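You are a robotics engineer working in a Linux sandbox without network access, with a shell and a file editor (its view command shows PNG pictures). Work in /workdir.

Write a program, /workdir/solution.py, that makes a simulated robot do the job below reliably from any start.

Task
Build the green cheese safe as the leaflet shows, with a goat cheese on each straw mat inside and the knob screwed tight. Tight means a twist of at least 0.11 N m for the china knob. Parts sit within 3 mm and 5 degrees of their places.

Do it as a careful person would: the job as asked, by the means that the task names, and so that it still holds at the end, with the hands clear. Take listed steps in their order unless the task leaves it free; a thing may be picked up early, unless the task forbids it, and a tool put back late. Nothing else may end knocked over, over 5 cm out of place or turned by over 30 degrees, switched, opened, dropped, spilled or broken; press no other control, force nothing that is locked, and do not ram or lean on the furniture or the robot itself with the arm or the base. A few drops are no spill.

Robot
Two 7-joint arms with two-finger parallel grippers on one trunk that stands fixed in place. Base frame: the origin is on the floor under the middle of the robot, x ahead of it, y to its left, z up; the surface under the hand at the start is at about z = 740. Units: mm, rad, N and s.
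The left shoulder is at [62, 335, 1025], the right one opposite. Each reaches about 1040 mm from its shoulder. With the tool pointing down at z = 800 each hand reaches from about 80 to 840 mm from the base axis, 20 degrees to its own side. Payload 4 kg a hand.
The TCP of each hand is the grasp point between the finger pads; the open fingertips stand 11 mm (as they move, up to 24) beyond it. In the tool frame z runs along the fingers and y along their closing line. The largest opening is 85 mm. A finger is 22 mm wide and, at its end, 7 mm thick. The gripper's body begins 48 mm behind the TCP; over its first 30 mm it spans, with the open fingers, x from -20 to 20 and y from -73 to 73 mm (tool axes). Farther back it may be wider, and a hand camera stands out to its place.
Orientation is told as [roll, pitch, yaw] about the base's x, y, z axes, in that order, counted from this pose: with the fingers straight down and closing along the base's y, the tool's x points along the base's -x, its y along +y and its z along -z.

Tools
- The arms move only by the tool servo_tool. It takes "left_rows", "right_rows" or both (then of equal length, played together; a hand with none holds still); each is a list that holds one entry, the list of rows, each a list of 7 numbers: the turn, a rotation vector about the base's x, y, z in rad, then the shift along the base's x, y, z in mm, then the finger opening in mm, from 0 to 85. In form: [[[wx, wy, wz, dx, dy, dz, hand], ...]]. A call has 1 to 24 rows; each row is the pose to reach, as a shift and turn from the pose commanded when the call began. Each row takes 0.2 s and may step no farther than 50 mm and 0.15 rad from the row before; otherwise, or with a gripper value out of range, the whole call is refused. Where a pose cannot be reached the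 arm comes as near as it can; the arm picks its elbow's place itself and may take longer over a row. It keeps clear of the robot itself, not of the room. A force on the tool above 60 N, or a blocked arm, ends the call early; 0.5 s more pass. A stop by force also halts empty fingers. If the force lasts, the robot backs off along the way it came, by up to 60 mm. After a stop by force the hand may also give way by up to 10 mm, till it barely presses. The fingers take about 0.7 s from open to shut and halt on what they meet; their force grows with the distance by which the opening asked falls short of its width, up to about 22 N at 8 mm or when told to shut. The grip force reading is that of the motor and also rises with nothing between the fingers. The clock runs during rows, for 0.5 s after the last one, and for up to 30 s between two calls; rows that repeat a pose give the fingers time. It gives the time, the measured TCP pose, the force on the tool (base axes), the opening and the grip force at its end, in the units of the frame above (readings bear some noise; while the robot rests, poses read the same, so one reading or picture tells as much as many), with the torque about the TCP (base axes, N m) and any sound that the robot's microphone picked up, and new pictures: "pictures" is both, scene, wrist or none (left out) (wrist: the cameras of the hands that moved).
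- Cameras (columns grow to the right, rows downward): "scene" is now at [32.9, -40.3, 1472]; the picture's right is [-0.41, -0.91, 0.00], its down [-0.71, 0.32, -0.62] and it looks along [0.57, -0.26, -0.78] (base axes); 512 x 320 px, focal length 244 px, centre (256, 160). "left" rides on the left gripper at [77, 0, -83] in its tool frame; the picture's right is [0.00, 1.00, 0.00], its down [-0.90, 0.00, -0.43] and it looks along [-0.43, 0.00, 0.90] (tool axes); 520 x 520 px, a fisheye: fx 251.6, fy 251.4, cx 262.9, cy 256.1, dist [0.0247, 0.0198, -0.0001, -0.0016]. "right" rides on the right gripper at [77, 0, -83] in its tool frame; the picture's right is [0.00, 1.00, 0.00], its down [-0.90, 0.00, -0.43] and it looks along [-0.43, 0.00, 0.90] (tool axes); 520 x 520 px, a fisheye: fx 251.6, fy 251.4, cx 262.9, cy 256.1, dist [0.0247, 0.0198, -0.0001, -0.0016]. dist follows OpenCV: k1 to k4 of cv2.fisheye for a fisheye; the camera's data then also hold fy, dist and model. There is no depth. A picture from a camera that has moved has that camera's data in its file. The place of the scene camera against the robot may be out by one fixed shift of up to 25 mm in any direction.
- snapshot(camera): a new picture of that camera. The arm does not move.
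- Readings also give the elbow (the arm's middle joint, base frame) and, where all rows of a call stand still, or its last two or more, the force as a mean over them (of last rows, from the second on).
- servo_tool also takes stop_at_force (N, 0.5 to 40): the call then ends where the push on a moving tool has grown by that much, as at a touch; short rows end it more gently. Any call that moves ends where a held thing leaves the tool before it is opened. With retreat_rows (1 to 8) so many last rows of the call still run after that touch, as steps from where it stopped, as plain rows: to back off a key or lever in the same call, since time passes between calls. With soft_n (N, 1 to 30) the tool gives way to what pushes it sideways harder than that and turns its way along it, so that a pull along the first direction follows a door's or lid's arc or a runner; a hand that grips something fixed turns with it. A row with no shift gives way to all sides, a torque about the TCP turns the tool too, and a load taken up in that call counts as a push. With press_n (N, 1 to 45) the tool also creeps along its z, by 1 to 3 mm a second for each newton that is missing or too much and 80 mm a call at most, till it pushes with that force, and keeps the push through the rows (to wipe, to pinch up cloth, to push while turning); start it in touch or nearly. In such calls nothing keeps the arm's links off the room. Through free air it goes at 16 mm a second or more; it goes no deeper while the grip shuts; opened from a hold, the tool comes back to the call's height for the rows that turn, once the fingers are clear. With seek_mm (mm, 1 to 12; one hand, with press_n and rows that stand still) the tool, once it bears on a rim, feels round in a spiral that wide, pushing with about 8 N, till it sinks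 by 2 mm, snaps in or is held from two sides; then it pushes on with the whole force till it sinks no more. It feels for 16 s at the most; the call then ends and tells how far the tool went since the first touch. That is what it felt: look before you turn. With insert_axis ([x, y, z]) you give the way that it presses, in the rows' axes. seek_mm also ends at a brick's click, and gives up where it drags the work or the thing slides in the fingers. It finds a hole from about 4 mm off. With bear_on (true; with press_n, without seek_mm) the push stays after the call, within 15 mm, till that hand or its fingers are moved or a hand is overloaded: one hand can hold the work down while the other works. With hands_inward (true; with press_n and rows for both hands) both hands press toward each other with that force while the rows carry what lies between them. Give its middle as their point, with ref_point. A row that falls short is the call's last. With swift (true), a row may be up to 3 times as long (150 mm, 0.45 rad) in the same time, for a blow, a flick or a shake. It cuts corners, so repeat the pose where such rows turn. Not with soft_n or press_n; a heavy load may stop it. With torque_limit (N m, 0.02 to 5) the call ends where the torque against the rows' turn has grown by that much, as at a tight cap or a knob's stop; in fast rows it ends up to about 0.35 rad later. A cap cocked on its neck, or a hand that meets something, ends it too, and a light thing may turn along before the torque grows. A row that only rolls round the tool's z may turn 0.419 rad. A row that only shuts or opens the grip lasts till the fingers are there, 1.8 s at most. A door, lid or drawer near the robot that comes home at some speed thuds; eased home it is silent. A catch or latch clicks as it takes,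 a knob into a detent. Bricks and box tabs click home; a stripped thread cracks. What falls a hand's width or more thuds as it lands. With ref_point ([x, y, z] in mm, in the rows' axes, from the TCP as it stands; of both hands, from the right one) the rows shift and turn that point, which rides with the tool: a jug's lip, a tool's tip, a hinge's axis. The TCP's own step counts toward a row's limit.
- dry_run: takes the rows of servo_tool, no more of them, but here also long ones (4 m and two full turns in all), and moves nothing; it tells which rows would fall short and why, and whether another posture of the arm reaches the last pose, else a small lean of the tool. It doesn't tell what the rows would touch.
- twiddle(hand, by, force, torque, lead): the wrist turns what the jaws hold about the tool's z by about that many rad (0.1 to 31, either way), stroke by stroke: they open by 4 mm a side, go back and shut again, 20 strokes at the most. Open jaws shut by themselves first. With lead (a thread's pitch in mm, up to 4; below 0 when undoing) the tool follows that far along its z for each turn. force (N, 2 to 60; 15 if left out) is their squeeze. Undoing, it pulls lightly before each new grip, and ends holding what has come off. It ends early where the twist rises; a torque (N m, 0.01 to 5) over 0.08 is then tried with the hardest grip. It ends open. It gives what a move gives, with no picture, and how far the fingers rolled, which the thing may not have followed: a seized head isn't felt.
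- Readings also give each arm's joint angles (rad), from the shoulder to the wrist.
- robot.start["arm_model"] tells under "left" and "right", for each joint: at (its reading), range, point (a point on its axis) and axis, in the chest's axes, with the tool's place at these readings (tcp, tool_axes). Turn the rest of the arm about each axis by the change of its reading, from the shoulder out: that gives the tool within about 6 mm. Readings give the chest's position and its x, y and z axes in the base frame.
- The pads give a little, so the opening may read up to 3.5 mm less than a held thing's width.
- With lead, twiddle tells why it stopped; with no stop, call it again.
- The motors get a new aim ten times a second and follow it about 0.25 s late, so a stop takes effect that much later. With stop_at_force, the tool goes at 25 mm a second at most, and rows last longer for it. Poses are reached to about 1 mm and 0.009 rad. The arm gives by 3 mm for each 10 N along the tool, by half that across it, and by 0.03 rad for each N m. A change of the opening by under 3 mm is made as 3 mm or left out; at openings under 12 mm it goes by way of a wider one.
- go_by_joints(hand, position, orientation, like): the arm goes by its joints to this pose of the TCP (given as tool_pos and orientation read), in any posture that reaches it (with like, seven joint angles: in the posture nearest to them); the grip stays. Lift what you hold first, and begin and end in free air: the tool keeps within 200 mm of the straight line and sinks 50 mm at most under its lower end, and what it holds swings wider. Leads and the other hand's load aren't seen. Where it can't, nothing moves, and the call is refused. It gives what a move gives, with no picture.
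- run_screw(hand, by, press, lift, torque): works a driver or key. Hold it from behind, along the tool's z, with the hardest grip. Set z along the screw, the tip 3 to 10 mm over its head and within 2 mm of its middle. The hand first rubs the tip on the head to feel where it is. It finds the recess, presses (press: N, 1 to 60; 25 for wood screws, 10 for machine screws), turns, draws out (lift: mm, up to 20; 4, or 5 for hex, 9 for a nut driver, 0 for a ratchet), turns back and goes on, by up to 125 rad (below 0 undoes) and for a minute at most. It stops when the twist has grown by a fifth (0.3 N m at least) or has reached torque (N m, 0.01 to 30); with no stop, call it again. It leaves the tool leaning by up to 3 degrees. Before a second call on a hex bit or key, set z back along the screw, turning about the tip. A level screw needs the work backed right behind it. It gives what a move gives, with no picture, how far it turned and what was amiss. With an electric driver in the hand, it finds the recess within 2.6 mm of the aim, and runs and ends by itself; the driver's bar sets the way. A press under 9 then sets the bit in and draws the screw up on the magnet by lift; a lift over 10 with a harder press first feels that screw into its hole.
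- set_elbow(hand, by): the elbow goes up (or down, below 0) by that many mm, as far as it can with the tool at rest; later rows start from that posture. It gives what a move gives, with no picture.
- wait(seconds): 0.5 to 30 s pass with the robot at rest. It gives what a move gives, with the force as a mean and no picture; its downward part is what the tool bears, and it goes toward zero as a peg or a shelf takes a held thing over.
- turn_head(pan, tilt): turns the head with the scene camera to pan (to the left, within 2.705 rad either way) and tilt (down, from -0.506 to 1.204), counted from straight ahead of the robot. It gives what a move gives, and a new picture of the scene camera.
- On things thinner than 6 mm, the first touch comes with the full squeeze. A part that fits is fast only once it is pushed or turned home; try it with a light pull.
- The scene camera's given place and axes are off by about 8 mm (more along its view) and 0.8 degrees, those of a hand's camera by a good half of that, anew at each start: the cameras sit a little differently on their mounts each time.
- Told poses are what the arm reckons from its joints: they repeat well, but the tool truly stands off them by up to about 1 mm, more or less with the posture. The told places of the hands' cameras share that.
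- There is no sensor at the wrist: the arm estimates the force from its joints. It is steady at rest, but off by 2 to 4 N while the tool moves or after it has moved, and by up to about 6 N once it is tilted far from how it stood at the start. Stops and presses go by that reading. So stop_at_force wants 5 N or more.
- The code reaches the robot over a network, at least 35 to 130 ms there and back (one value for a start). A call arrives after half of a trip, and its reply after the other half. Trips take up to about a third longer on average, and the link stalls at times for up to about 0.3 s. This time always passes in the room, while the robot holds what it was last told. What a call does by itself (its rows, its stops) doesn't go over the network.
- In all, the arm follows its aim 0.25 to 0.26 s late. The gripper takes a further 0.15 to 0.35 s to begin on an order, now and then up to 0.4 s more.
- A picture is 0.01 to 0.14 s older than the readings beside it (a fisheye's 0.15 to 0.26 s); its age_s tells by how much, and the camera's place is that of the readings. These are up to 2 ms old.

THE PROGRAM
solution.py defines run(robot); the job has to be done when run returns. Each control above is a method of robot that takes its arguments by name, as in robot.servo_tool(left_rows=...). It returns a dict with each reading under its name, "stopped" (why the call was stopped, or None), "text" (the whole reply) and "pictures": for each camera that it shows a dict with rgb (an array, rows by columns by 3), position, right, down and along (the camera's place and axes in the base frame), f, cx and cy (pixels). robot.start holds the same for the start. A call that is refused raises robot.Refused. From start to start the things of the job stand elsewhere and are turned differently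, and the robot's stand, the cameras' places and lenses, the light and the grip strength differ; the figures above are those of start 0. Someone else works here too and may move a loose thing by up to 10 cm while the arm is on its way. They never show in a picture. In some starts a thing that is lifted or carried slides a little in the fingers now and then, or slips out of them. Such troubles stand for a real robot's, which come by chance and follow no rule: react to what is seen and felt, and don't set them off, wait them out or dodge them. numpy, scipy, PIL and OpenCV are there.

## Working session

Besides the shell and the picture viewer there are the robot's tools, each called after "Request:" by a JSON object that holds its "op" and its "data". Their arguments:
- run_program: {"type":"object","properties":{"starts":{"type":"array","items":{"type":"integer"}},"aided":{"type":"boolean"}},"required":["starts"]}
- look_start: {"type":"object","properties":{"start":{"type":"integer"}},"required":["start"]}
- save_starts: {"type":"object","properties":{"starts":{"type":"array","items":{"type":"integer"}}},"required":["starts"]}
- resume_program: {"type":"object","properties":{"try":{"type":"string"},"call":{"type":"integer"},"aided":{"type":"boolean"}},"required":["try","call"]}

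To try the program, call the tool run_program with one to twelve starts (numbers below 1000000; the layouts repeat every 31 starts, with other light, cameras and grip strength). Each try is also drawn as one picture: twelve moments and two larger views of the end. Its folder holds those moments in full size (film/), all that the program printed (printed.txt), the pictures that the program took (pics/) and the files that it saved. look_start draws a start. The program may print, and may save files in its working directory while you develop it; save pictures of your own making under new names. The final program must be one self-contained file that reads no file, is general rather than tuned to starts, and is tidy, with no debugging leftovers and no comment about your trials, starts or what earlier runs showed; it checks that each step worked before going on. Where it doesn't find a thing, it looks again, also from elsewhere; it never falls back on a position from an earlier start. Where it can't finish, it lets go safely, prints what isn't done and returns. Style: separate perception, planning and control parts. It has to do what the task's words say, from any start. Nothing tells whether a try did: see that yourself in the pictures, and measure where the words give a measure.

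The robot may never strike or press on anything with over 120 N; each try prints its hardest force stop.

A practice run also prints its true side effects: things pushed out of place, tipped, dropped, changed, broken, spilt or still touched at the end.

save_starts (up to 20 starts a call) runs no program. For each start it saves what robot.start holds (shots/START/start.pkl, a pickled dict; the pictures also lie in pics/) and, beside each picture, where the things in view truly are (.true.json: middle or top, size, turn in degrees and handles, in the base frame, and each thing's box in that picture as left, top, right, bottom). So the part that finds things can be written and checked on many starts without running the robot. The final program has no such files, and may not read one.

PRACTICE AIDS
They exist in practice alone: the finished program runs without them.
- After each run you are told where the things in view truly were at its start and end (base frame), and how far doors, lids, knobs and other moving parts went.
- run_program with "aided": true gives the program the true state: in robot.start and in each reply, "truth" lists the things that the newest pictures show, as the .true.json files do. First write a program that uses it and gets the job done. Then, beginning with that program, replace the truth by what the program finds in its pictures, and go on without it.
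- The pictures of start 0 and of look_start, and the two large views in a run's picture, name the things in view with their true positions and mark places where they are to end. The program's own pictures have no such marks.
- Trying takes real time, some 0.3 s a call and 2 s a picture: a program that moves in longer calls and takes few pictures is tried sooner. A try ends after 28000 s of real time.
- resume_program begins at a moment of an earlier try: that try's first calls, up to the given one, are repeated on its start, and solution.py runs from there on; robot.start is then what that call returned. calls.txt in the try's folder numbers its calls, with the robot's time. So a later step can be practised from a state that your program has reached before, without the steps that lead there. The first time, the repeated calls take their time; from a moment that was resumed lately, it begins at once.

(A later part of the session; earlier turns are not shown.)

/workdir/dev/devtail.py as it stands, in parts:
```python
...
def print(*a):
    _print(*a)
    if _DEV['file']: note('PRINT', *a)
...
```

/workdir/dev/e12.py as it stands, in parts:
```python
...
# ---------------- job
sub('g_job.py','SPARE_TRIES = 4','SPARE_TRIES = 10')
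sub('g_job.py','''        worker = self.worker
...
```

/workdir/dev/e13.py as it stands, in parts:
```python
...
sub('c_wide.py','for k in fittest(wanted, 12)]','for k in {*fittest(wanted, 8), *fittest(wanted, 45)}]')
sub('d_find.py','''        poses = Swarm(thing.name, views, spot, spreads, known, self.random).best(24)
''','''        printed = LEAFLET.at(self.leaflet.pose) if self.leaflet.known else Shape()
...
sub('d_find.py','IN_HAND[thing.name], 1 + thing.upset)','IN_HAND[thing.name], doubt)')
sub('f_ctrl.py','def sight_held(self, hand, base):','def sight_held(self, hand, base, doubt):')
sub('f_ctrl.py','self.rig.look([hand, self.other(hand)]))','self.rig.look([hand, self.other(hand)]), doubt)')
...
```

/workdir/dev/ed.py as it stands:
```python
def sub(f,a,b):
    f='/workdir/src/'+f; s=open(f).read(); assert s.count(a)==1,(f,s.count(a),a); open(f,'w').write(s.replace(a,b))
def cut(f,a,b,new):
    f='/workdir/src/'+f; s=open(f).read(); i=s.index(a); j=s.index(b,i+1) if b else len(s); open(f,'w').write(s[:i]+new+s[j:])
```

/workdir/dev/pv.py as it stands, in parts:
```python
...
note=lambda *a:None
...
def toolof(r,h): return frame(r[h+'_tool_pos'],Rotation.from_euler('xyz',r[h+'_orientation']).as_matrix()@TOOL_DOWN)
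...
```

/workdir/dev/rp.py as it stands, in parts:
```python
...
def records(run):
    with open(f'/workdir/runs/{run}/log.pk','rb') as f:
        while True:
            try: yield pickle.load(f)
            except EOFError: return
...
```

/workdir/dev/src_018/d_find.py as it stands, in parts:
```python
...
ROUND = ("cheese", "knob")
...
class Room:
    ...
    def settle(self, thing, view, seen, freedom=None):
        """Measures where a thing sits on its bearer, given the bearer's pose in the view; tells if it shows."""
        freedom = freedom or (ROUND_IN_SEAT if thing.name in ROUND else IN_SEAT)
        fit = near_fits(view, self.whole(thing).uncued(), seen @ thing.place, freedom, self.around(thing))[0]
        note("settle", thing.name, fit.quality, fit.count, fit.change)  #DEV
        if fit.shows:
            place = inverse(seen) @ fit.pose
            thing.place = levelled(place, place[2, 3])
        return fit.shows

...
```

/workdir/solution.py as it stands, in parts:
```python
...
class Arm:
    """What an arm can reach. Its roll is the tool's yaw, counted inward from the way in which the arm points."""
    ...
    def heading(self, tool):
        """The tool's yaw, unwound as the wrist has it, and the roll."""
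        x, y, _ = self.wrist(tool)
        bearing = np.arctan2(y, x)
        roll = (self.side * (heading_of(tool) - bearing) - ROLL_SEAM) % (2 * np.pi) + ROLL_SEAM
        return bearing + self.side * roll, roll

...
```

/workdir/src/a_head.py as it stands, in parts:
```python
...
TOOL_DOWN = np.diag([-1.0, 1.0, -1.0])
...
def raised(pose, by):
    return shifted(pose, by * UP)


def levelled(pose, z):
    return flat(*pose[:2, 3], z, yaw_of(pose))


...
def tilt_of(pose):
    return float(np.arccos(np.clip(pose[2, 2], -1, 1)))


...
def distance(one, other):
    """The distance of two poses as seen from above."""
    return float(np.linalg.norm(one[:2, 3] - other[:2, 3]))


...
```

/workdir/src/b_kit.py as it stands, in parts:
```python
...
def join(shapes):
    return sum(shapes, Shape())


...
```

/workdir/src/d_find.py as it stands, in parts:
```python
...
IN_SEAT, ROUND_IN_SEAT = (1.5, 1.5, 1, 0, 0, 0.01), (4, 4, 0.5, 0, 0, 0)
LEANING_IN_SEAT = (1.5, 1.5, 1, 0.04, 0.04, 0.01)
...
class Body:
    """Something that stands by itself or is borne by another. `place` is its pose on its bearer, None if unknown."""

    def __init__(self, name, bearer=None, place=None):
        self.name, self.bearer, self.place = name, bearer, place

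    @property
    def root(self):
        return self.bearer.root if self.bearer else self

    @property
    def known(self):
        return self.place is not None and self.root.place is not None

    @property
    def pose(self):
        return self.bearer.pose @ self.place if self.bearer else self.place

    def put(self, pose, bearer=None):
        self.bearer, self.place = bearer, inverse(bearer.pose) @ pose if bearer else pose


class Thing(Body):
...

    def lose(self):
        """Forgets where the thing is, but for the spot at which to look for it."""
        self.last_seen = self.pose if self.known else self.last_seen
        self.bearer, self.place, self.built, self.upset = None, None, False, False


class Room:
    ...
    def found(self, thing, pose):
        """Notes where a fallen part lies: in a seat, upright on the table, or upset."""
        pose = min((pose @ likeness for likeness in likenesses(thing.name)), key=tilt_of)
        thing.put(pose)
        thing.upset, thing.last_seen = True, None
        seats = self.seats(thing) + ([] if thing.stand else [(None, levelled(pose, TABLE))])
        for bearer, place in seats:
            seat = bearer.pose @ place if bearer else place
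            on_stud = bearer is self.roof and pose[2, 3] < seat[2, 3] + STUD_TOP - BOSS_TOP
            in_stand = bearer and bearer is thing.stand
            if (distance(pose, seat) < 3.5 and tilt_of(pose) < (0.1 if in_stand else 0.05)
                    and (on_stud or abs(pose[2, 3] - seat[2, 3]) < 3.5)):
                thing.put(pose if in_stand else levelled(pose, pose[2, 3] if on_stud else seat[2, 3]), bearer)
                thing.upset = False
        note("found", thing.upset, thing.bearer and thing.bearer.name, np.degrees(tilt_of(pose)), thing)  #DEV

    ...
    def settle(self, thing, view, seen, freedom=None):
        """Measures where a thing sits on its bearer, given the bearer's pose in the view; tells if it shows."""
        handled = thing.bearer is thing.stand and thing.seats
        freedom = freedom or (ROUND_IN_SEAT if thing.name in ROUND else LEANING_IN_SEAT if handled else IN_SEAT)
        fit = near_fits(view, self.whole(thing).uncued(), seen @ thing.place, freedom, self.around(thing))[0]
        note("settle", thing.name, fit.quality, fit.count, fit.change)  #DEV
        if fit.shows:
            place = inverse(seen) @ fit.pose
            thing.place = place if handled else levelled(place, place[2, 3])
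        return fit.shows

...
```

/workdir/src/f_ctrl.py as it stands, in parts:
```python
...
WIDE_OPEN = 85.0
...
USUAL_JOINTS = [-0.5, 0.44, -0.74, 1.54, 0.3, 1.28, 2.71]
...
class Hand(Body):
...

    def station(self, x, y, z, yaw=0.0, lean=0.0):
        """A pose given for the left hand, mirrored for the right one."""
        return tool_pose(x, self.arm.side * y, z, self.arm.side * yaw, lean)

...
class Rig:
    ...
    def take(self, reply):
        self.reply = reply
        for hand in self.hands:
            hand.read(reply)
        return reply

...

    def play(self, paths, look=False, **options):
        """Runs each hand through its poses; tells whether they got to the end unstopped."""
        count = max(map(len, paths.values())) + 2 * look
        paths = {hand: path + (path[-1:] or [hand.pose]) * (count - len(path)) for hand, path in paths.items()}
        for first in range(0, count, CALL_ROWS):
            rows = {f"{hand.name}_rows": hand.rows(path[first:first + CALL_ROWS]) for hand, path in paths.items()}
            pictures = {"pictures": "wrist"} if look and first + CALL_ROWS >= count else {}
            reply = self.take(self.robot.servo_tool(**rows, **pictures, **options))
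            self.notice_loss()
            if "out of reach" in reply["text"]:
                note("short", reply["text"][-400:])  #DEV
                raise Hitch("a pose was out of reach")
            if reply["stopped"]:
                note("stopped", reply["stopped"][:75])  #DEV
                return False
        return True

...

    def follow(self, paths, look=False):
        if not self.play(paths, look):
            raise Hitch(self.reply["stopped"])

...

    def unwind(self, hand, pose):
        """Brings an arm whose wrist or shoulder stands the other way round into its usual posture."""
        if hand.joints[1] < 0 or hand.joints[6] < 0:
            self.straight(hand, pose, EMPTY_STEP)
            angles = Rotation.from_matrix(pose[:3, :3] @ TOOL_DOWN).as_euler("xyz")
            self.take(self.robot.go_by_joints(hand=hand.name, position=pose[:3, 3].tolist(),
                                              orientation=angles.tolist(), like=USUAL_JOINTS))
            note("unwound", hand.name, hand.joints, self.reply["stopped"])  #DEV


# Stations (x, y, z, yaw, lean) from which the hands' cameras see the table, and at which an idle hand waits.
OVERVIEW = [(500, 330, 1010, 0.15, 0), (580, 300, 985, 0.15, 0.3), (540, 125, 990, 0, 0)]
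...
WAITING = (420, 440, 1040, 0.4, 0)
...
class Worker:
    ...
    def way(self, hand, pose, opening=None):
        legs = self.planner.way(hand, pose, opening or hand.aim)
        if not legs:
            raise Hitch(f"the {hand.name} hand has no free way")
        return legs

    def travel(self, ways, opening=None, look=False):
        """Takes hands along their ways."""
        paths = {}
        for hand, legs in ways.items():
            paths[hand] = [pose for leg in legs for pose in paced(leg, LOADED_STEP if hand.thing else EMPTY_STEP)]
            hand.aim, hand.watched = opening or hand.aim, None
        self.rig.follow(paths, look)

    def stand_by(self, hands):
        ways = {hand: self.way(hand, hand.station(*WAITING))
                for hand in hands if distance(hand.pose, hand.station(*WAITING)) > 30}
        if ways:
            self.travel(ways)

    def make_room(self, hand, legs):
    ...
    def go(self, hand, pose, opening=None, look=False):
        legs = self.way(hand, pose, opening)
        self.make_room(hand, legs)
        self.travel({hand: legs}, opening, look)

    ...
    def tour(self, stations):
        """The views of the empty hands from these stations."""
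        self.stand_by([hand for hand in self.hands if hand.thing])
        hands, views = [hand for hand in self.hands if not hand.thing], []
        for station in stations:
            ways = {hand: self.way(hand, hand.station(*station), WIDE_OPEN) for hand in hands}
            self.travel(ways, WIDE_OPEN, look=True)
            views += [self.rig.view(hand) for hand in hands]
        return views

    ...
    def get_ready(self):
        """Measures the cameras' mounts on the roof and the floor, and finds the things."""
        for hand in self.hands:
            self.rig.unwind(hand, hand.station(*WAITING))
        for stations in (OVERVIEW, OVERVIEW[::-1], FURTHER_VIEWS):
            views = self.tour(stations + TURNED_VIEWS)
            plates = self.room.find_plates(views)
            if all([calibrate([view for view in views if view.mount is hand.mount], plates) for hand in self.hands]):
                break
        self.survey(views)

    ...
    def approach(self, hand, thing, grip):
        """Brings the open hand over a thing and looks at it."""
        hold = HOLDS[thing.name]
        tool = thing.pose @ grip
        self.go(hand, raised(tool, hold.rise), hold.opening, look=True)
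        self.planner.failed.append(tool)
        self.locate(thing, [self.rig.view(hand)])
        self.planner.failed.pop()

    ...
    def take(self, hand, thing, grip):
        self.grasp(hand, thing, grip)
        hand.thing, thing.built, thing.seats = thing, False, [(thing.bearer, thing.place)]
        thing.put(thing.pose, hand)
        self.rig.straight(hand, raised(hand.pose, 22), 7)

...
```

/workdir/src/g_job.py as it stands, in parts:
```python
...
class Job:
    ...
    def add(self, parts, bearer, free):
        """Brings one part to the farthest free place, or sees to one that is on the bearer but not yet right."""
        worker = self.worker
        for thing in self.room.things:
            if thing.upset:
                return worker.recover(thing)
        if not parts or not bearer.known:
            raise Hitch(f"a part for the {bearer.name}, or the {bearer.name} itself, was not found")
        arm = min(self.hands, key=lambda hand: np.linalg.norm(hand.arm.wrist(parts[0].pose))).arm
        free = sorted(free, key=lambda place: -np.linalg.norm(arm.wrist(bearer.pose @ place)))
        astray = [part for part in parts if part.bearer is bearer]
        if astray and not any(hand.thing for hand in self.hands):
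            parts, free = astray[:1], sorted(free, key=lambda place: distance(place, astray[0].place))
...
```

```bash
cd /workdir/dev && cat calls.py && python3 - <<'E'
from pv import *
from rp import records
def show(run,a,b):
    for i,(n,args,r) in enumerate(records(run)):
        if a<=i<=b and not isinstance(r,str) and n!='dry_run':
            print(i,n,[k for k in args],'L',r['left_tool_pos'],np.round(r['left_orientation'],2),np.round(r['left_joint angles'],2),'R',np.round(r['right_joint angles'],2),[l[:260] for l in r['text'].split('\n') if 'reach' in l])
show('029_start3909',119,128)
r=next(records('029_start3909'))[2]
for h in('left','right'): print([np.round(j['range'],2) for j in r['arm_model'][h]['joints']] if 'joints' in r['arm_model'][h] else r['arm_model'][h])
E
grep -n -E "short|PRINT|unwound" ../runs/029_start3710/notes.txt | tail -28 | head -9 | cut -c1-250
```

```text
from rp import records
import sys,numpy as np
run,a,b=sys.argv[1],int(sys.argv[2]),int(sys.argv[3]); key=sys.argv[4] if len(sys.argv)>4 else None
for i,(n,args,r) in enumerate(records(run)):
    if i<a or i>b or isinstance(r,str) or n=='dry_run': continue
    hs=[k[:-5] for k in args if k.endswith('_rows')] or [args.get('hand','right')]
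    for h in hs:
        rows=args.get(h+'_rows',[[[0]*7]])[0]
        s='%d %.0fs %s n%d d%s aim%.0f pos%s rpy%s w%.1f g%.1f F%s'%(i,r['time_s'],h[0],len(rows),np.round(rows[-1][3:6]).astype(int).tolist(),rows[-1][6],r[h+'_tool_pos'],np.degrees(r[h+'_orientation']).round().astype(int).tolist(),r[h+'_gripper_width'],r[h+'_finger_force'],r[h+'_contact_force'])
        if key and r.get('pictures') and r.get('truth'):
            T=[t for t in r['truth'] if key in t['name'] and 'holder' not in t['name']]
            if T: t=min(T,key=lambda t:np.linalg.norm(np.subtract(t['centre'],r[h+'_tool_pos']))); s+=' T%s y%d t%d'%(t['centre'],t['yaw'],t['tilt'])
        print(s.replace(', ',','),(r['stopped'] or '')[8:60].replace('(right hand)','').replace('(left hand)',''))
120 servo_tool ['left_rows', 'pictures'] L [451.6, -181.7, 880.8] [0.   0.   0.03] [-2.04 -1.   -2.51  0.88 -0.53  1.4   2.49] R [-1.18  0.42 -1.26  1.66  0.41  1.36  2.61] []
121 servo_tool ['left_rows', 'stop_at_force'] L [453.1, -180.9, 830.8] [0.   0.   0.03] [-2.03 -1.05 -2.51  0.94 -0.56  1.29  2.52] R [-1.18  0.42 -1.26  1.66  0.41  1.36  2.61] []
122 servo_tool ['left_rows'] L [452.9, -181.3, 831.8] [-0.    0.    0.03] [-2.03 -1.05 -2.51  0.94 -0.56  1.29  2.52] R [-1.18  0.42 -1.26  1.66  0.41  1.36  2.61] []
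123 servo_tool ['left_rows'] L [453.1, -181.4, 854.0] [0.   0.   0.03] [-2.03 -1.03 -2.5   0.91 -0.55  1.34  2.51] R [-1.18  0.42 -1.26  1.66  0.41  1.36  2.61] []
124 servo_tool ['left_rows'] L [460.0, -86.8, 965.3] [-0.    0.    0.07] [-2.06 -0.77 -2.45  1.09 -0.47  1.42  2.6 ] R [-1.18  0.42 -1.26  1.66  0.41  1.36  2.61] []
125 servo_tool ['left_rows'] L [460.2, -87.1, 965.2] [-0.    0.    0.07] [-2.06 -0.78 -2.45  1.08 -0.47  1.43  2.6 ] R [-1.18  0.42 -1.26  1.66  0.41  1.36  2.61] []
126 servo_tool ['left_rows', 'right_rows', 'pictures'] L [499.7, 320.6, 1002.9] [0.01 0.   0.15] [-3.06 -0.35 -2.99  1.57 -0.04  1.23  3.06] R [-0.69  0.6  -1.15  1.52  0.55  1.38  2.48] ['left hand out of reach, approached as far as the arm can: row 11 (row 11: joint 1, 7 at its end (1 is at the shoulder); short by 13.0 mm and 0.017 rad)']
127 servo_tool ['left_rows', 'right_rows', 'pictures'] L [499.7, 322.2, 1005.6] [0.01 0.   0.16] [-3.06 -0.35 -2.99  1.56 -0.04  1.24  3.06] R [-0.7   0.6  -1.16  1.53  0.55  1.38  2.49] ['left hand out of reach, approached as far as the arm can: row 2 (row 2: joint 1, 7 at its end (1 is at the shoulder); short by 9.0 mm and 0.017 rad)']
128 servo_tool ['left_rows', 'right_rows', 'pictures'] L [499.5, 323.3, 1006.2] [0.01 0.   0.16] [-3.06 -0.35 -2.98  1.56 -0.04  1.24  3.06] R [-0.69  0.6  -1.16  1.53  0.55  1.38  2.49] ['left hand out of reach, approached as far as the arm can: row 2 (row 2: joint 1, 7 at its end (1 is at the shoulder); short by 8.0 mm and 0.017 rad)']
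{'at': [-0.57962, 0.54664, -1.06448, 1.43431, 0.47595, 1.43588, 2.65587], 'range': [[-3.05433, 3.05433], [-2.19911, 2.19911], [-3.05433, 3.05433], [0.03491, 2.53073], [-3.05433, 3.05433], [-2.04204, 2.04204], [-3.05433, 3.05433]], 'point': [[60.0, 330.0, -128.4], [57.1, 334.5, 0.0], [145.1, 399.7, 179.7], [234.3, 454.4, 362.3], [414.8, 353.0, 337.4], [507.6, 304.0, 323.3], [507.7, 303.7, 155.8]], 'axis': [[0.0, 0.0, -1.0], [-0.5476, 0.8367, 0.0], [0.4349, 0.2847, 0.8543], [0.3596, 0.8149, -0.4546], [0.8771, -0.4615, -0.1334], [0.4655, 0.885, -0.0006], [0.0007, -0.0011, -1.0]], 'slides': [False, False, False, False, False, False, False], 'tcp': [507.8, 303.5, 13.8], 'tool_axes': [[-1.0, -0.0015, -0.0007], [-0.0015, 1.0, -0.0011], [0.0007, -0.0011, -1.0]]}
{'at': [0.20298, 0.36128, -0.47386, 1.34373, 0.16424, 1.47306, 2.47697], 'range': [[-3.05433, 3.05433], [-2.19911, 2.19911], [-3.05433, 3.05433], [0.03491, 2.53073], [-3.05433, 3.05433], [-2.04204, 2.04204], [-3.05433, 3.05433]], 'point': [[60.0, -330.0, -128.4], [61.1, -335.3, 0.0], [135.2, -326.5, 196.8], [204.2, -306.5, 394.6], [363.5, -173.3, 375.7], [446.4, -108.1, 365.5], [446.6, -107.9, 198.1]], 'axis': [[0.0, 0.0, 1.0], [-0.2016, 0.9795, 0.0], [-0.3462, -0.0712, -0.9355], [-0.5974, 0.7855, 0.1613], [-0.7827, -0.615, 0.0958], [-0.6179, 0.7862, -0.0015], [-0.0023, 0.0001, 1.0]], 'slides': [False, False, False, False, False, False, False], 'tcp': [447.0, -108.0, 56.0], 'tool_axes': [[-1.0, -0.0015, -0.0023], [-0.0015, 1.0, -0.0001], [0.0023, -0.0001, -1.0]]}
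764:421 797s dry left 3 left hand would fall short: row 2, 3 (row 2: joint 1 at its end (1 is at the shoulder); short by 88.0 mm and 0.436 rad; another posture of the arm reaches the last pose)
765:422 797s dry left 4 left hand would fall short: row 3, 4 (row 3: joint 1 at its end (1 is at the shoulder); short by 106.0 mm and 0.314 rad; another posture of the arm reaches the last pose)
766:423 797s dry left 4 left hand would fall short: row 2, 3, 4 (row 2: joint 1 at its end (1 is at the shoulder); short by 86.0 mm and 0.087 rad; another posture of the arm reaches the last pose)
767:424 797s dry left 4 left hand would fall short: row 2, 3, 4 (row 2: joint 1 at its end (1 is at the shoulder); short by 96.0 mm and 0.367 rad; another posture of the arm reaches the last pose)
802:457 862s dry left 9 left hand would fall short: row 7, 8, 9 (row 7: joint 1 at its end (1 is at the shoulder); short by 54.0 mm and 0.017 rad; another posture of the arm reaches the last pose)
808:463 876s short -0.7]
818:463 876s PRINT Hitch: a pose was out of reach
826:469 894s short -0.5]
836:469 894s PRINT Hitch: a pose was out of reach
```

```bash
cd /workdir && awk '$1>=139 && $1<=152' runs/029_start3209/notes.txt | grep -v -E "update|survey|dry|hunt" | cut -c1-200; cd dev; python3 calls.py 029_start3209 141 146 | cut -c1-200; echo; awk '$1>=160 && $1<=187' ../runs/029_start3710/notes.txt | grep -E "rescue|picked|insert|adjusted|CAUGHT|stopped" | cut -c1-250
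```

```text
139 300s found False rack 5.01 <panel 544,-206,794 err -0.8,1.4,-0.2 y-0 t5>
140 300s move panel right 0.44 0.000 [567.4 -52.8 768.0]
141 311s sight rack 0.89 327 [0.099 -0.018 -0.25 0.003 -0.001 -0.000]
141 311s settle panel 0.76 66 [0.22 -0.83 0.97 -0.009 -0.004 -0.001]
141 311s located <panel 544,-206,795 err -0.7,1.0,0.8 y-0 t5>
143 316s gripped 6.00 41.2
145 320s SOUND [heard: thud]
148 324s held panel [[0.97 43] [0.94 92]] [0.72 0.093 -0.54 -0.000 -0.001 -0.001]
148 324s sight floor 0.64 269 [-0.36 0.91 0.084 -0.002 0.000 -0.002]
148 324s sight floor 0.72 297 [0.71 0.42 -0.48 -0.003 -0.000 0.003]
148 324s adjusted 0.92 [-0.53 0.43 0.33 0.003 0.002 -0.000] [[-0.75 0.071 0.57] [-0.032 0.49 -1.09]] <panel 568,-52,946 err -0.5,0.6,0.3 y0 t0> <floor 573,16,754 err 0.4,0.8,0.0 y0 t0>
148 324s insert panel [-0.56 -0.56 128.8] [-0.002 0.005 -0.003] [2.10 -3.30 -2.60]
150 328s stopped stopped in row 9 (right hand): the force on the tool changed by as much as 
151 329s held panel [[0.88 44] [0.94 89]] [-0.46 0.47 0.060 -0.004 0.008 0.001]
151 329s sight floor 0.71 266 [-0.68 -0.41 -0.12 -0.001 -0.000 -0.001]
151 329s sight floor 0.78 290 [0.28 -0.57 -0.52 -0.002 0.000 0.006]
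151 329s adjusted 0.96 [0.24 -0.25 -0.52 -0.002 -0.000 0.001] [[-0.48 0.16 0.52] [0.21 0.43 -1.20]] <panel 568,-52,918 err -0.9,0.5,0.4 y0 t0> <floor 573,15,754 err 0.3,0.3,0.0 y1 t0>
151 329s insert panel [-0.24 0.76 100.9] [-0.003 0.006 -0.002] [0.40 -1.50 -1.60]
151 329s CAUGHT panel 1
141 311s r n9 d[-114,107,-68] aim20 pos[544.1,-202.7,880.7] rpy[-5,0,-7] w20.4 g0.0 F[1.7,-1.4,-1.3] 
142 314s r n12 d[0,0,-50] aim20 pos[545.0,-202.3,830.7] rpy[-5,0,-7] w20.4 g0.0 F[1.8,-2.7,-1.1] 
143 316s r n1 d[0,0,0] aim0 pos[545.1,-202.5,830.8] rpy[-5,0,-7] w6.0 g41.2 F[2.9,-2.8,-1.4] 
144 317s r n4 d[0,0,22] aim0 pos[544.8,-202.2,852.3] rpy[-6,0,-7] w6.0 g41.2 F[-1.1,-1.8,-4.2] 
145 320s r n11 d[23,150,129] aim0 pos[568.2,-52.4,982.8] rpy[0,0,-5] w6.0 g41.3 F[1.5,-3.8,-2.0] 

160 323s rescue right 5.76 slope 21.1 lean 0.000 skew 42.0 [0.000 0.000 106.7] 27.0
164 345s picked 6.10 33.1 [-0.55 -0.90 106.3]
168 351s adjusted 0.94 [-0.36 -1.44 0.028 0.013 0.020 -0.004] [[-0.76 -0.071 1.10] [0.49 0.72 -1.42]] <panel 465,-166,917 err -1.0,-0.1,-0.7 y-0 t1> <rack 458,-230,752 err 4.6,-1.1,0.0 y0 t0>
168 351s insert panel [-8.27 1.62 122.8] [0.019 0.024 -0.009] [-1.40 0.60 -2.30]
170 354s adjusted 0.94 [-0.98 -0.56 0.50 0.003 0.015 -0.003] [[-0.52 -0.067 1.41] [0.31 0.80 -1.63]] <panel 472,-168,918 err -2.0,0.0,0.3 y-0 t1> <rack 457,-230,752 err 4.4,-1.2,0.0 y0 t0>
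170 354s insert panel [0.62 1.12 123.8] [0.002 -0.005 -0.004] [-0.60 1.10 -1.60]
172 362s stopped stopped in row 10 (right hand): the force on the tool changed by as much as
173 362s adjusted 0.94 [-2.65 0.24 -3.82 -0.001 -0.012 -0.008] [[-0.44 1.90 1.48] [0.39 -1.11 -1.71]] <panel 468,-167,814 err -6.3,2.3,1.8 y-0 t1> <rack 458,-230,752 err 4.6,-0.8,0.0 y0 t0>
173 362s insert panel [-5.39 1.09 19.3] [0.012 0.022 -0.005] [1.30 0.40 0.20]
173 362s CAUGHT panel 1
175 365s adjusted 0.97 [-3.91 -0.28 0.89 -0.000 0.006 -0.003] [[-0.22 1.74 1.82] [0.24 -0.58 -2.10]] <panel 468,-167,826 err -4.8,2.1,2.3 y-1 t1> <rack 458,-230,752 err 4.8,-0.9,0.0 y0 t0>
175 365s insert panel [-3.63 0.86 31.8] [0.001 -0.006 -0.006] [-0.30 1.50 -1.30]
177 368s stopped stopped in row 6 (right hand): the force on the tool changed by as much as 
178 369s adjusted 0.95 [-5.29 -0.44 1.06 0.003 0.011 -0.001] [[0.15 2.64 2.15] [0.28 -1.41 -2.24]] <panel 469,-167,815 err -7.5,3.8,0.8 y-1 t1> <rack 457,-230,752 err 4.4,-0.9,0.0 y0 t0>
178 369s insert panel [-4.66 0.70 20.3] [0.010 0.028 -0.009] [1.70 -1.20 -1.40]
178 369s CAUGHT panel 2
180 372s adjusted 0.97 [-4.74 -0.44 1.21 0.003 0.013 -0.001] [[0.18 2.47 2.28] [0.095 -1.21 -2.52]] <panel 469,-168,829 err -6.5,4.0,4.5 y-1 t1> <rack 457,-230,752 err 4.4,-1.1,0.0 y0 t0>
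180 372s insert panel [-3.35 0.35 34.0] [0.009 0.025 -0.009] [0.30 -0.80 -1.70]
182 375s stopped stopped in row 7 (right hand): the force on the tool changed by as much as 
183 376s adjusted 0.97 [0.52 -0.13 -1.33 0.001 0.014 -0.003] [[0.14 1.89 1.76] [0.16 -1.67 -2.12]] <panel 472,-168,820 err -8.1,4.3,5.8 y-1 t2> <rack 457,-230,752 err 3.6,-0.6,0.0 y0 t0>
183 376s insert panel [-1.10 0.87 25.3] [0.013 0.045 -0.001] [-0.10 -1.10 -1.30]
185 380s stopped stopped in row 7 (right hand): the force on the tool changed by as much as 
186 381s adjusted 0.95 [-1.30 0.008 -6.50 0.005 0.022 -0.003] [[0.24 1.96 1.53] [0.21 -1.88 -1.34]] <panel 469,-167,813 err -8.8,5.8,-1.1 y-1 t2> <rack 457,-230,752 err 4.0,-0.6,0.0 y0 t0>
186 381s insert panel [-3.69 1.05 18.4] [0.017 0.029 -0.002] [-0.40 0.40 0.90]
186 381s CAUGHT panel 3
```

```bash
cd /workdir/dev && python3 - <<'E'
from ed import *
# a part that leans in its stand is taken upright, with wider jaws
sub('d_find.py','''        handled = thing.bearer is thing.stand and thing.seats
        freedom = freedom or (ROUND_IN_SEAT if thing.name in ROUND else LEANING_IN_SEAT if handled else IN_SEAT)
''','''        freedom = freedom or (ROUND_IN_SEAT if thing.name in ROUND else LEANING_IN_SEAT if thing.may_lean else IN_SEAT)
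''')
sub('d_find.py','thing.place = place if handled else levelled(place, place[2, 3])','thing.place = levelled(place, place[2, 3])')
sub('d_find.py','''            in_stand = bearer and bearer is thing.stand
            if (distance(pose, seat) < 3.5 and tilt_of(pose) < (0.1 if in_stand else 0.05)
                    and (on_stud or abs(pose[2, 3] - seat[2, 3]) < 3.5)):
                thing.put(pose if in_stand else levelled(pose, pose[2, 3] if on_stud else seat[2, 3]), bearer)
''','''            if (distance(pose, seat) < 3.5 and tilt_of(pose) < (0.11 if bearer is self.rack else 0.05)
                    and (on_stud or abs(pose[2, 3] - seat[2, 3]) < 3.5)):
                thing.put(levelled(pose, pose[2, 3] if on_stud else seat[2, 3]), bearer)
''')
sub('d_find.py','''    def lose(self):''','''    @property
    def may_lean(self):
        """Whether it has come back into its stand, where it has some play."""
        return bool(self.seats and self.stand and self.bearer is self.stand)

    def lose(self):''')
sub('f_ctrl.py','''        self.go(hand, raised(tool, hold.rise), hold.opening, look=True)
''','''        self.go(hand, raised(tool, hold.rise), hold.opening + 10 * thing.may_lean, look=True)
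''')
# postures
sub('f_ctrl.py','''    def play(self, paths, look=False, **options):
        """Runs each hand through its poses; tells whether they got to the end unstopped."""''',
'''    def play(self, paths, look=False, roughly=False, **options):
        """Runs each hand through its poses, or roughly so; tells whether they got to the end unstopped."""''')
sub('f_ctrl.py','''            if "out of reach" in reply["text"]:''','''            if "out of reach" in reply["text"] and not roughly:''')
sub('f_ctrl.py','''    def follow(self, paths, look=False):
        if not self.play(paths, look):''','''    def follow(self, paths, look=False, roughly=False):
        if not self.play(paths, look, roughly):''')
cut('f_ctrl.py','    def unwind(self, hand, pose):','# Stations (x, y','''    def unwind(self, hand, pose):
        """Takes an arm by its joints into its usual posture at a pose."""
        angles = Rotation.from_matrix(pose[:3, :3] @ TOOL_DOWN).as_euler("xyz")
        self.take(self.robot.go_by_joints(hand=hand.name, position=pose[:3, 3].tolist(),
                                          orientation=angles.tolist(), like=USUAL_JOINTS))
        note("unwound", hand.name, hand.joints, self.reply["stopped"])  #DEV


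''')
sub('f_ctrl.py','''    def station(self, x, y, z''','''    @property
    def wound(self):
        """Whether the arm's shoulder or wrist stands the other way round, so that it may run into a joint's end."""
        return self.joints[1] < 0 or self.joints[6] < 0 or max(abs(self.joints[0]), abs(self.joints[2])) > 2.7

    def station(self, x, y, z''')
sub('f_ctrl.py','''    def travel(self, ways, opening=None, look=False):''','''    def travel(self, ways, opening=None, look=False, roughly=False):''')
sub('f_ctrl.py','''        self.rig.follow(paths, look)

    def stand_by(self, hands):
        ways = {hand: self.way(hand, hand.station(*WAITING))
                for hand in hands if distance(hand.pose, hand.station(*WAITING)) > 30}
        if ways:
            self.travel(ways)
''','''        self.rig.follow(paths, look, roughly)

    def stand_by(self, hands):
        """Sends hands to where they wait; an empty one is brought into its usual posture there."""
        ways = {hand: self.way(hand, hand.station(*WAITING)) for hand in hands
                if np.linalg.norm((hand.pose - hand.station(*WAITING))[:3, 3]) > 30}
        if ways:
            self.travel(ways, roughly=True)
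        for hand in hands:
            if hand.wound and not hand.thing:
                self.rig.unwind(hand, hand.station(*WAITING))

    def limber_up(self):
        """Brings empty hands that are not watching into their usual postures."""
        self.stand_by([hand for hand in self.hands if hand.wound and not hand.thing and hand.watched is None])
''')
sub('f_ctrl.py','''        self.stand_by([hand for hand in self.hands if hand.thing])
''','''        self.stand_by([hand for hand in self.hands if hand.thing or hand.wound])
''')
sub('f_ctrl.py','''            self.travel(ways, WIDE_OPEN, look=True)
            views +=''','''            self.travel(ways, WIDE_OPEN, look=True, roughly=True)
            views +=''')
sub('f_ctrl.py','''        for hand in self.hands:
            self.rig.unwind(hand, hand.station(*WAITING))
        for stations''','''        for stations''')
sub('g_job.py','''        worker = self.worker
        for thing in self.room.things:''','''        worker = self.worker
        worker.limber_up()
        for thing in self.room.things:''')
E
python3 - <<'E'
from pv import *
from rp import records
for d in sorted(glob.glob('/workdir/runs/025*'))+sorted(glob.glob('/workdir/runs/029*')):
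    run=os.path.basename(d); out=[]; prev={}
    for i,(n,a,r) in enumerate(records(run)):
        if isinstance(r,str) or n=='dry_run': continue
        for h in('left','right'):
            j=r[h+'_joint angles']; w=j[1]<0 or j[6]<0 or max(abs(j[0]),abs(j[2]))>2.7
            if w and not prev.get(h): out.append('%d%s:%s%s'%(i,h[0],'2' if j[1]<0 else '7' if j[6]<0 else '13',np.round(r[h+'_tool_pos']).astype(int).tolist()))
            prev[h]=w
    print(run,' '.join(out)[:230].replace(', ',','))
E
python3 build.py
```

```text
025_start110 5l:7[490,170,960] 5r:7[490,-170,960] 59r:7[656,14,891]
025_start111 5l:7[490,170,960] 5r:7[490,-169,960] 37r:7[589,-9,890]
025_start112 5r:7[490,-170,960] 35r:7[589,-30,890] 37l:2[382,112,1008]
025_start113 5l:7[490,170,960] 5r:7[490,-170,960]
025_start114 5l:7[490,170,960] 5r:7[490,-170,960] 35r:7[599,69,890]
025_start115 5l:7[489,170,960] 5r:7[490,-170,959] 37r:7[670,14,891] 120r:7[615,-128,980] 167l:7[654,128,805] 187r:7[608,-59,952]
025_start116 5l:7[490,170,960] 5r:7[490,-170,960] 37r:7[602,-55,891] 214l:7[529,-118,946]
025_start117 5l:7[490,170,960] 5r:7[491,-170,960] 35r:7[601,26,890] 37l:2[385,150,1011] 139l:7[427,-303,948] 156l:7[417,-347,940] 174l:7[471,-268,948] 191l:7[419,-352,942] 209l:7[472,-269,948] 226l:7[420,-353,942] 244l:7[41
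029_start3007 0r:7[553,-432,993] 7r:7[489,-170,960] 38r:7[625,-84,891] 159r:7[559,-96,982] 173r:7[579,-231,982]
029_start3108 5l:7[490,170,960] 5r:7[490,-170,960] 20l:7[663,53,929] 39r:7[651,56,892] 132r:2[334,-336,1039]
029_start3209 5l:7[490,170,960] 5r:7[490,-170,960] 35r:7[647,79,891] 136l:7[457,-235,948]
029_start3310 5l:7[491,170,960] 5r:7[490,-170,960] 35r:7[601,26,890] 37l:2[384,149,1011] 159r:7[445,-261,832]
029_start3407 5l:7[490,170,960] 5r:7[490,-171,960] 20l:7[704,118,877] 80r:7[742,-75,948] 121r:7[742,-75,948] 162r:7[733,-133,948] 198r:7[742,-74,948] 242r:7[733,-133,948] 254r:7[742,-81,948] 260r:7[637,36,898] 278l:7[659,-6
029_start3508 5l:7[490,170,960] 5r:7[490,-170,960] 66r:7[582,109,891] 111r:2[359,-160,1008] 174l:7[580,-154,948] 208l:7[580,-155,948] 242l:7[579,-155,948] 276l:7[580,-155,948] 310l:7[580,-155,948]
029_start3609 5l:7[490,170,960] 5r:7[491,-170,960] 35r:7[568,58,890] 37l:2[348,179,1007] 134l:7[543,-210,948] 144r:2[288,-334,1034]
029_start3710 5r:7[490,-171,960] 35r:7[600,69,892] 37l:2[390,214,1004] 123l:2[390,214,1004]
029_start3808 5r:7[490,-170,960] 36r:7[708,-56,900] 128r:7[541,-268,881] 190r:7[554,-309,832] 193r:7[627,-185,982]
029_start3909 5l:7[490,170,960] 35r:7[517,119,890] 103l:2[452,-139,881]
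2246 lines
```

```bash
cd /workdir/dev && python3 - <<'E'
from ed import *
sub('f_ctrl.py','''        return self.joints[1] < 0 or self.joints[6] < 0 or max(abs(self.joints[0]), abs(self.joints[2])) > 2.7
''','''        swing, lift, roll, *_, wrist = self.joints
        return lift < 0 or wrist + self.arm.heading(self.pose)[1] < 0 or max(abs(swing), abs(roll)) > 2.7
''')
from pv import *
from rp import records
S=[]
for d in sorted(glob.glob('/workdir/runs/025*'))+sorted(glob.glob('/workdir/runs/029*')):
    run=os.path.basename(d)
    for i,(n,a,r) in enumerate(records(run)):
        if isinstance(r,str) or n=='dry_run': continue
        for h,s in(('left',1),('right',-1)):
            j=r[h+'_joint angles']; v=j[6]+Arm(s).heading(toolof(r,h))[1]; S.append(v)
            if v<0.8 and j[1]>0: print(run,i,h,round(v,1),end='; ')
print(np.percentile(S,[0,1,50,99,100]))
E
python3 build.py; awk 'length>120' ../solution.py | wc -l
```

```text
029_start3007 0 right -2.6; 029_start3007 1 right -2.6; [-2.6   2.12  2.91  3.53  3.67]
2247 lines
4
```

Request:
{"op": "run_program", "data": {"starts": [113,140,158]}}

```text
start 113: the program ran to its end; ended at 622 s after 203 calls; force stops 0; side effects: none; picture: runs/030_start113/film.png
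truly, at the start (base frame, mm): cheese safe floor middle [710.0, -74.0, 754.0], turned -94.0 degrees; grooved post middle [739.0, -223.0, 810.0], turned -93.0 degrees; gauze panel middle [613.0, -246.0, 794.0], turned -7.0 degrees; grooved post middle [736.0, -281.0, 810.0], turned -93.0 degrees; gauze panel middle [608.0, -288.0, 794.0], turned -7.0 degrees; grooved post middle [733.0, -339.0, 810.0], turned -3.0 degrees; gauze panel middle [603.0, -329.0, 794.0], turned -7.0 degrees; grooved post middle [729.0, -397.0, 810.0], turned -3.0 degrees; gauze panel middle [598.0, -371.0, 794.0], turned -7.0 degrees; goat cheese middle [784.0, 95.0, 756.0], turned -94.0 degrees; goat cheese middle [859.0, 293.0, 756.0], turned -56.0 degrees; cheese safe roof middle [605.0, 153.0, 768.0], turned -79.0 degrees; china knob middle [616.0, 318.0, 757.0], turned 57.0 degrees; panel holder middle [606.0, -309.0, 752.0], turned -97.0 degrees
truly, at the end (base frame, mm): cheese safe floor middle [589.0, -68.0, 754.0], turned -101.0 degrees; grooved post middle [536.0, 12.0, 818.0], turned -102.0 degrees; gauze panel middle [655.0, -83.0, 817.0], turned -102.0 degrees; grooved post middle [669.0, -15.0, 818.0], turned 168.0 degrees; grooved post middle [641.0, -148.0, 818.0], turned 78.0 degrees; gauze panel middle [574.0, -135.0, 817.0], turned -12.0 degrees; grooved post middle [508.0, -121.0, 818.0], turned -12.0 degrees; gauze panel middle [522.0, -54.0, 817.0], turned -102.0 degrees; goat cheese middle [607.0, -97.0, 784.0], turned -107.0 degrees; goat cheese middle [573.0, -46.0, 784.0], turned -70.0 degrees; cheese safe roof middle [588.0, -69.0, 896.0], turned -101.0 degrees; china knob middle [588.0, -69.0, 931.0], turned 45.0 degrees; panel holder middle [606.0,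 -309.0, 752.0], turned -97.0 degrees; hive roof middle [598.0, -685.0, 768.0], turned -90.0 degrees; post holder middle [734.0, -310.0, 750.0], turned -93.0 degrees
The cheese safe is built and its knob is tight.

start 140: the program ran to its end; ended at 581 s after 187 calls; force stops 0; side effects: none; picture: runs/030_start140/film.png
truly, at the start (base frame, mm): cheese safe floor middle [573.0, 14.0, 754.0], turned -95.0 degrees; grooved post middle [671.0, -176.0, 810.0], turned -89.0 degrees; gauze panel middle [549.0, -168.0, 794.0], turned -7.0 degrees; grooved post middle [672.0, -234.0, 810.0], turned -89.0 degrees; gauze panel middle [544.0, -210.0, 794.0], turned -7.0 degrees; grooved post middle [673.0, -292.0, 810.0], turned 1.0 degrees; gauze panel middle [538.0, -252.0, 794.0], turned -7.0 degrees; grooved post middle [675.0, -350.0, 810.0], turned 1.0 degrees; gauze panel middle [533.0, -293.0, 794.0], turned -7.0 degrees; goat cheese middle [742.0, 355.0, 756.0], turned -68.0 degrees; goat cheese middle [638.0, 360.0, 756.0], turned 114.0 degrees; cheese safe roof middle [531.0, 219.0, 768.0], turned -91.0 degrees; china knob middle [680.0, 202.0, 757.0], turned -44.0 degrees; panel holder middle [541.0, -231.0, 752.0], turned -97.0 degrees; post holder middle [673.0, -263.0, 750.0], turned -89.0 degrees; cheese safe leaflet middle [827.0, 30.0, 873.0], turned -92.0 degrees
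truly, at the end (base frame, mm): cheese safe floor middle [573.0, 15.0, 754.0], turned -95.0 degrees; grooved post middle [511.0, 89.0, 818.0], turned -96.0 degrees; gauze panel middle [641.0, 9.0, 817.0], turned -96.0 degrees; grooved post middle [499.0, -46.0, 818.0], turned -6.0 degrees; gauze panel middle [566.0, -53.0, 817.0], turned -6.0 degrees; grooved post middle [634.0, -59.0, 818.0], turned 84.0 degrees; gauze panel middle [505.0, 22.0, 817.0], turned -96.0 degrees; goat cheese middle [592.0, -8.0, 784.0], turned -73.0 degrees; goat cheese middle [552.0, 40.0, 784.0], turned 95.0 degrees; cheese safe roof middle [573.0, 16.0, 897.0], turned -96.0 degrees; china knob middle [573.0, 16.0, 931.0], turned -50.0 degrees; hive roof middle [498.0, -635.0, 768.0], turned -90.0 degrees; panel holder middle [541.0, -231.0, 752.0], turned -97.0 degrees; post holder middle [673.0, -263.0, 750.0], turned -89.0 degrees; crown board middle [660.0, -635.0, 750.0], turned -90.0 degrees
The cheese safe is built and its knob is tight.

start 158: the program ran to its end; ended at 622 s after 202 calls; force stops 0; side effects: none; picture: runs/030_start158/film.png
truly, at the start (base frame, mm): cheese safe floor middle [457.0, 44.0, 754.0], turned 96.0 degrees; grooved post middle [613.0, -152.0, 810.0], turned -86.0 degrees; gauze panel middle [451.0, -98.0, 794.0], turned 2.0 degrees; grooved post middle [616.0, -210.0, 810.0], turned -86.0 degrees; gauze panel middle [452.0, -140.0, 794.0], turned 2.0 degrees; grooved post middle [620.0, -268.0, 810.0], turned 4.0 degrees; gauze panel middle [453.0, -182.0, 794.0], turned 2.0 degrees; grooved post middle [624.0, -326.0, 810.0], turned 4.0 degrees; gauze panel middle [454.0, -224.0, 794.0], turned 2.0 degrees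; goat cheese middle [612.0, 100.0, 756.0], turned -72.0 degrees; goat cheese middle [757.0, 330.0, 756.0], turned 30.0 degrees; cheese safe roof middle [548.0, 303.0, 768.0], turned -77.0 degrees; china knob middle [708.0, 429.0, 757.0], turned 156.0 degrees; panel holder middle [452.0, -161.0, 752.0], turned -88.0 degrees; post holder middle [618.0, -239.0, 750.0], turned -86.0 degrees; cheese safe leaflet middle [767.0, -67.0, 873.0], turned -91.0 degrees
truly, at the end (base frame, mm): cheese safe floor middle [457.0, 44.0, 754.0], turned 95.0 degrees; grooved post middle [384.0, 107.0, 818.0], turned -86.0 degrees; gauze panel middle [525.0, 49.0, 817.0], turned -86.0 degrees; grooved post middle [519.0, 118.0, 818.0], turned -176.0 degrees; grooved post middle [395.0, -29.0, 818.0], turned 5.0 degrees; gauze panel middle [463.0, -23.0, 817.0], turned 4.0 degrees; grooved post middle [531.0, -18.0, 818.0], turned 94.0 degrees; gauze panel middle [389.0, 39.0, 817.0], turned -86.0 degrees; goat cheese middle [434.0, 65.0, 784.0], turned -67.0 degrees; goat cheese middle [480.0, 25.0, 784.0], turned 20.0 degrees; cheese safe roof middle [457.0, 43.0, 897.0], turned -85.0 degrees; china knob middle [457.0, 43.0, 931.0], turned 161.0 degrees; hive roof middle [448.0, -585.0, 768.0], turned -90.0 degrees; crown board middle [610.0, -585.0, 750.0], turned -90.0 degrees; panel holder middle [452.0, -161.0, 752.0], turned -88.0 degrees; post holder middle [618.0, -239.0, 750.0], turned -86.0 degrees
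The cheese safe is built and its knob is tight.
```

```bash
cd /workdir/dev && cp -r ../src src_030 && cp ../solution.py sol_030.py && ls ../runs/029_start3007 ../runs/029_start3508 | grep state | tr '\n' ' '; python3 st.py 029_start3007:200 029_start3508:142; awk '$1>=93 && $1<=200' ../runs/029_start3007/notes.txt | grep -E "hunt|PRINT|found|move " | cut -c1-200; echo; awk '$1>=60 && $1<=262' ../runs/029_start3407/notes.txt | grep -E "hunt|PRINT|found|move |sight holder|settle|update holder|search" | cut -c1-200
```

```text
state181.pk state200.pk state215.pk state231.pk state246.pk state262.pk state277.pk state293.pk state308.pk state93.pk state126.pk state142.pk state158.pk state175.pk state192.pk state209.pk state226.pk state243.pk state260.pk state277.pk state294.pk state311.pk 029_start3007:200 panel tilt 89 picks 0 None 0.4s drag None 0s 
029_start3508:142 panel tilt 90 picks 0 None 0.0s drag None 0s 
93 212s PRINT Hitch: the panel slipped out of the hand
111 252s hunt panel [[193 0.37 608.0 -7.00 781.0] [171 0.32 604.0 20.0 782.0] [168 0.33 625.0 -1.00 778.0] [164 0.29 604.0 -2.00 781.0]]
111 252s hunt panel [[355 0.60 592.0 34.0 779.0] [340 0.63 590.0 81.0 782.0] [339 0.58 593.0 70.0 776.0] [335 0.52 597.0 41.0 768.0]]
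124 292s hunt panel [[313 0.44 743.0 367.0 775.0] [275 0.38 734.0 359.0 785.0] [275 0.33 598.0 157.0 779.0] [266 0.30 600.0 130.0 784.0]]
124 292s hunt panel [[346 0.57 593.0 16.0 776.0] [345 0.56 596.0 53.0 769.0] [343 0.58 590.0 32.0 783.0] [342 0.57 592.0 29.0 780.0]]
136 326s hunt panel [[285 0.32 599.0 88.0 788.0] [278 0.32 598.0 81.0 786.0] [276 0.33 601.0 90.0 776.0] [265 0.37 774.0 376.0 790.0]]
138 336s move panel right 3.38 0.000 [634.2 -152.9 768.0]
154 370s move panel right 3.68 0.000 [559.5 -96.6 768.0]
168 400s move panel right 1.50 0.000 [578.7 -231.2 768.0]
181 428s PRINT Hitch: a part for the floor, or the floor itself, was not found
200 471s hunt panel [[427 0.71 667.0 -293.0 786.0] [424 0.71 667.0 -293.0 786.0] [340 0.65 635.0 -152.0 817.0] [326 0.54 666.0 -294.0 790.0]]
200 471s found True None 89.2 <panel 667,-293,786 err 1.3,-0.2,0.0 y-0 t90>
200 471s PRINT Hitch: no hand gets at the fallen panel

60 135s sight holder 0.79 216 [-0.94 0.070 -0.15 0.000 -0.000 0.010]
60 135s settle post 0.92 53 [-0.064 -0.14 -0.13 0.000]
65 144s PRINT Hitch: the post slipped out of the hand
68 153s update holder [0.52 670 [0.000 -0.48 -0.000]]
80 182s hunt post [[105 0.37 724.0 -421.0 749.0] [101 0.40 858.0 -412.0 751.0] [101 0.34 725.0 -422.0 750.0] [99 0.36 857.0 -366.0 752.0]]
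80 182s hunt post [[146 0.51 722.0 18.0 743.0] [145 0.51 720.0 12.0 746.0] [144 0.51 725.0 20.0 739.0] [144 0.54 723.0 -42.0 742.0]]
92 229s hunt post [[102 0.39 725.0 -46.0 750.0] [101 0.39 726.0 -45.0 745.0] [98 0.39 726.0 -19.0 736.0] [94 0.38 725.0 -58.0 735.0]]
92 229s hunt post [[145 0.51 720.0 14.0 746.0] [141 0.50 722.0 26.0 743.0] [140 0.48 725.0 33.0 739.0] [137 0.50 724.0 17.0 741.0]]
104 274s hunt post [[104 0.43 726.0 -64.0 735.0] [98 0.39 726.0 -56.0 746.0] [98 0.35 724.0 -62.0 732.0] [98 0.40 726.0 -54.0 746.0]]
105 274s move post right 3.38 0.000 [622.5 62.7 768.0]
106 286s sight holder 0.36 187 [0.74 0.47 0.13 -0.000 0.000 0.009]
106 286s PRINT Hitch: the holder is not where it was
109 293s update holder [0.53 675 [-0.14 -0.060 0.001]]
121 321s hunt post [[117 0.47 570.0 -529.0 755.0] [117 0.39 724.0 -456.0 749.0] [113 0.44 725.0 -458.0 750.0] [108 0.40 864.0 -362.0 741.0]]
121 321s hunt post [[145 0.50 721.0 25.0 744.0] [142 0.50 714.0 28.0 752.0] [142 0.50 719.0 7.00 746.0] [142 0.50 717.0 1.00 749.0]]
133 367s hunt post [[107 0.41 694.0 -66.0 728.0] [100 0.39 726.0 -5.00 735.0] [100 0.39 726.0 -19.0 735.0] [98 0.35 726.0 17.0 745.0]]
133 367s hunt post [[143 0.50 715.0 25.0 751.0] [141 0.49 721.0 26.0 743.0] [140 0.50 710.0 28.0 757.0] [139 0.47 716.0 34.0 750.0]]
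145 414s hunt post [[108 0.43 725.0 -53.0 748.0] [106 0.39 726.0 -46.0 736.0] [105 0.40 726.0 -58.0 735.0] [104 0.40 726.0 -57.0 736.0]]
146 414s move post right 3.37 0.000 [622.3 62.5 768.0]
147 424s sight holder 0.64 179 [0.47 1.01 0.031 0.000 -0.000 -0.001]
147 424s settle post 0.30 53 [0.056 -0.95 0.045 -0.001]
147 424s PRINT Hitch: the post does not show on the holder
150 433s update holder [0.58 572 [-0.65 -0.83 -0.001]]
162 459s hunt post [[143 0.41 712.0 -257.0 811.0] [118 0.37 569.0 -528.0 757.0] [111 0.40 569.0 -528.0 756.0] [101 0.34 864.0 -380.0 741.0]]
162 459s hunt post [[148 0.57 723.0 -53.0 741.0] [148 0.57 724.0 -53.0 740.0] [143 0.53 713.0 -39.0 754.0] [138 0.53 723.0 -9.00 742.0]]
174 506s hunt post [[104 0.41 725.0 -54.0 749.0] [101 0.43 712.0 -258.0 811.0] [100 0.39 726.0 -43.0 746.0] [99 0.37 725.0 -53.0 734.0]]
174 506s hunt post [[145 0.54 715.0 -39.0 751.0] [142 0.53 722.0 -43.0 743.0] [140 0.49 720.0 26.0 744.0] [140 0.51 722.0 -2.00 743.0]]
186 552s hunt post [[105 0.31 695.0 -12.0 730.0] [105 0.40 725.0 -49.0 749.0] [103 0.41 725.0 -44.0 749.0] [103 0.41 725.0 -49.0 749.0]]
198 588s hunt post [[143 0.43 712.0 -257.0 811.0] [101 0.38 726.0 -421.0 736.0] [101 0.34 725.0 -402.0 750.0] [100 0.40 726.0 -411.0 737.0]]
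198 588s hunt post [[152 0.55 721.0 -44.0 744.0] [141 0.51 722.0 -46.0 743.0] [138 0.52 715.0 -19.0 751.0] [134 0.51 722.0 -14.0 743.0]]
210 636s hunt post [[106 0.46 711.0 -258.0 810.0] [103 0.43 725.0 -56.0 747.0] [100 0.40 726.0 -17.0 736.0] [100 0.39 725.0 -52.0 748.0]]
210 636s hunt post [[143 0.51 725.0 -50.0 739.0] [142 0.49 719.0 29.0 746.0] [141 0.51 717.0 -44.0 749.0] [138 0.50 712.0 -13.0 755.0]]
223 686s hunt post [[265 0.83 717.0 -222.0 812.0] [264 0.84 717.0 -222.0 812.0] [263 0.83 717.0 -222.0 812.0] [231 0.85 717.0 -222.0 812.0]]
223 686s found True None 23.9 <post 717,-222,812 err -0.4,-0.9,0.2 y89 t24>
227 701s PRINT Hitch: the fingers met something on their way to the post
230 708s update holder [0.55 572 [0.17 0.062 0.000]]
242 735s hunt post [[262 0.74 722.0 -199.0 810.0] [255 0.74 712.0 -256.0 811.0] [253 0.74 712.0 -256.0 811.0] [118 0.35 571.0 -529.0 756.0]]
242 735s found False holder 0.079 <post 722,-199,810 err 0.4,-1.0,0.2 y91 t0>
254 772s hunt post [[235 0.74 712.0 -255.0 810.0] [234 0.74 712.0 -255.0 810.0] [114 0.45 569.0 -528.0 756.0] [101 0.35 831.0 -398.0 741.0]]
254 772s found False holder 0.22 <post 712,-255,810 err 0.4,-0.3,0.5 y0 t0>
255 772s move post right 5.46 0.000 [622.3 62.6 768.0]
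256 782s sight holder 0.85 193 [-0.026 -0.19 -0.69 -0.000 -0.000 -0.001]
256 782s settle post 0.89 49 [-0.087 -0.55 -0.21 0.001]
261 793s PRINT Hitch: the post slipped out of the hand
```

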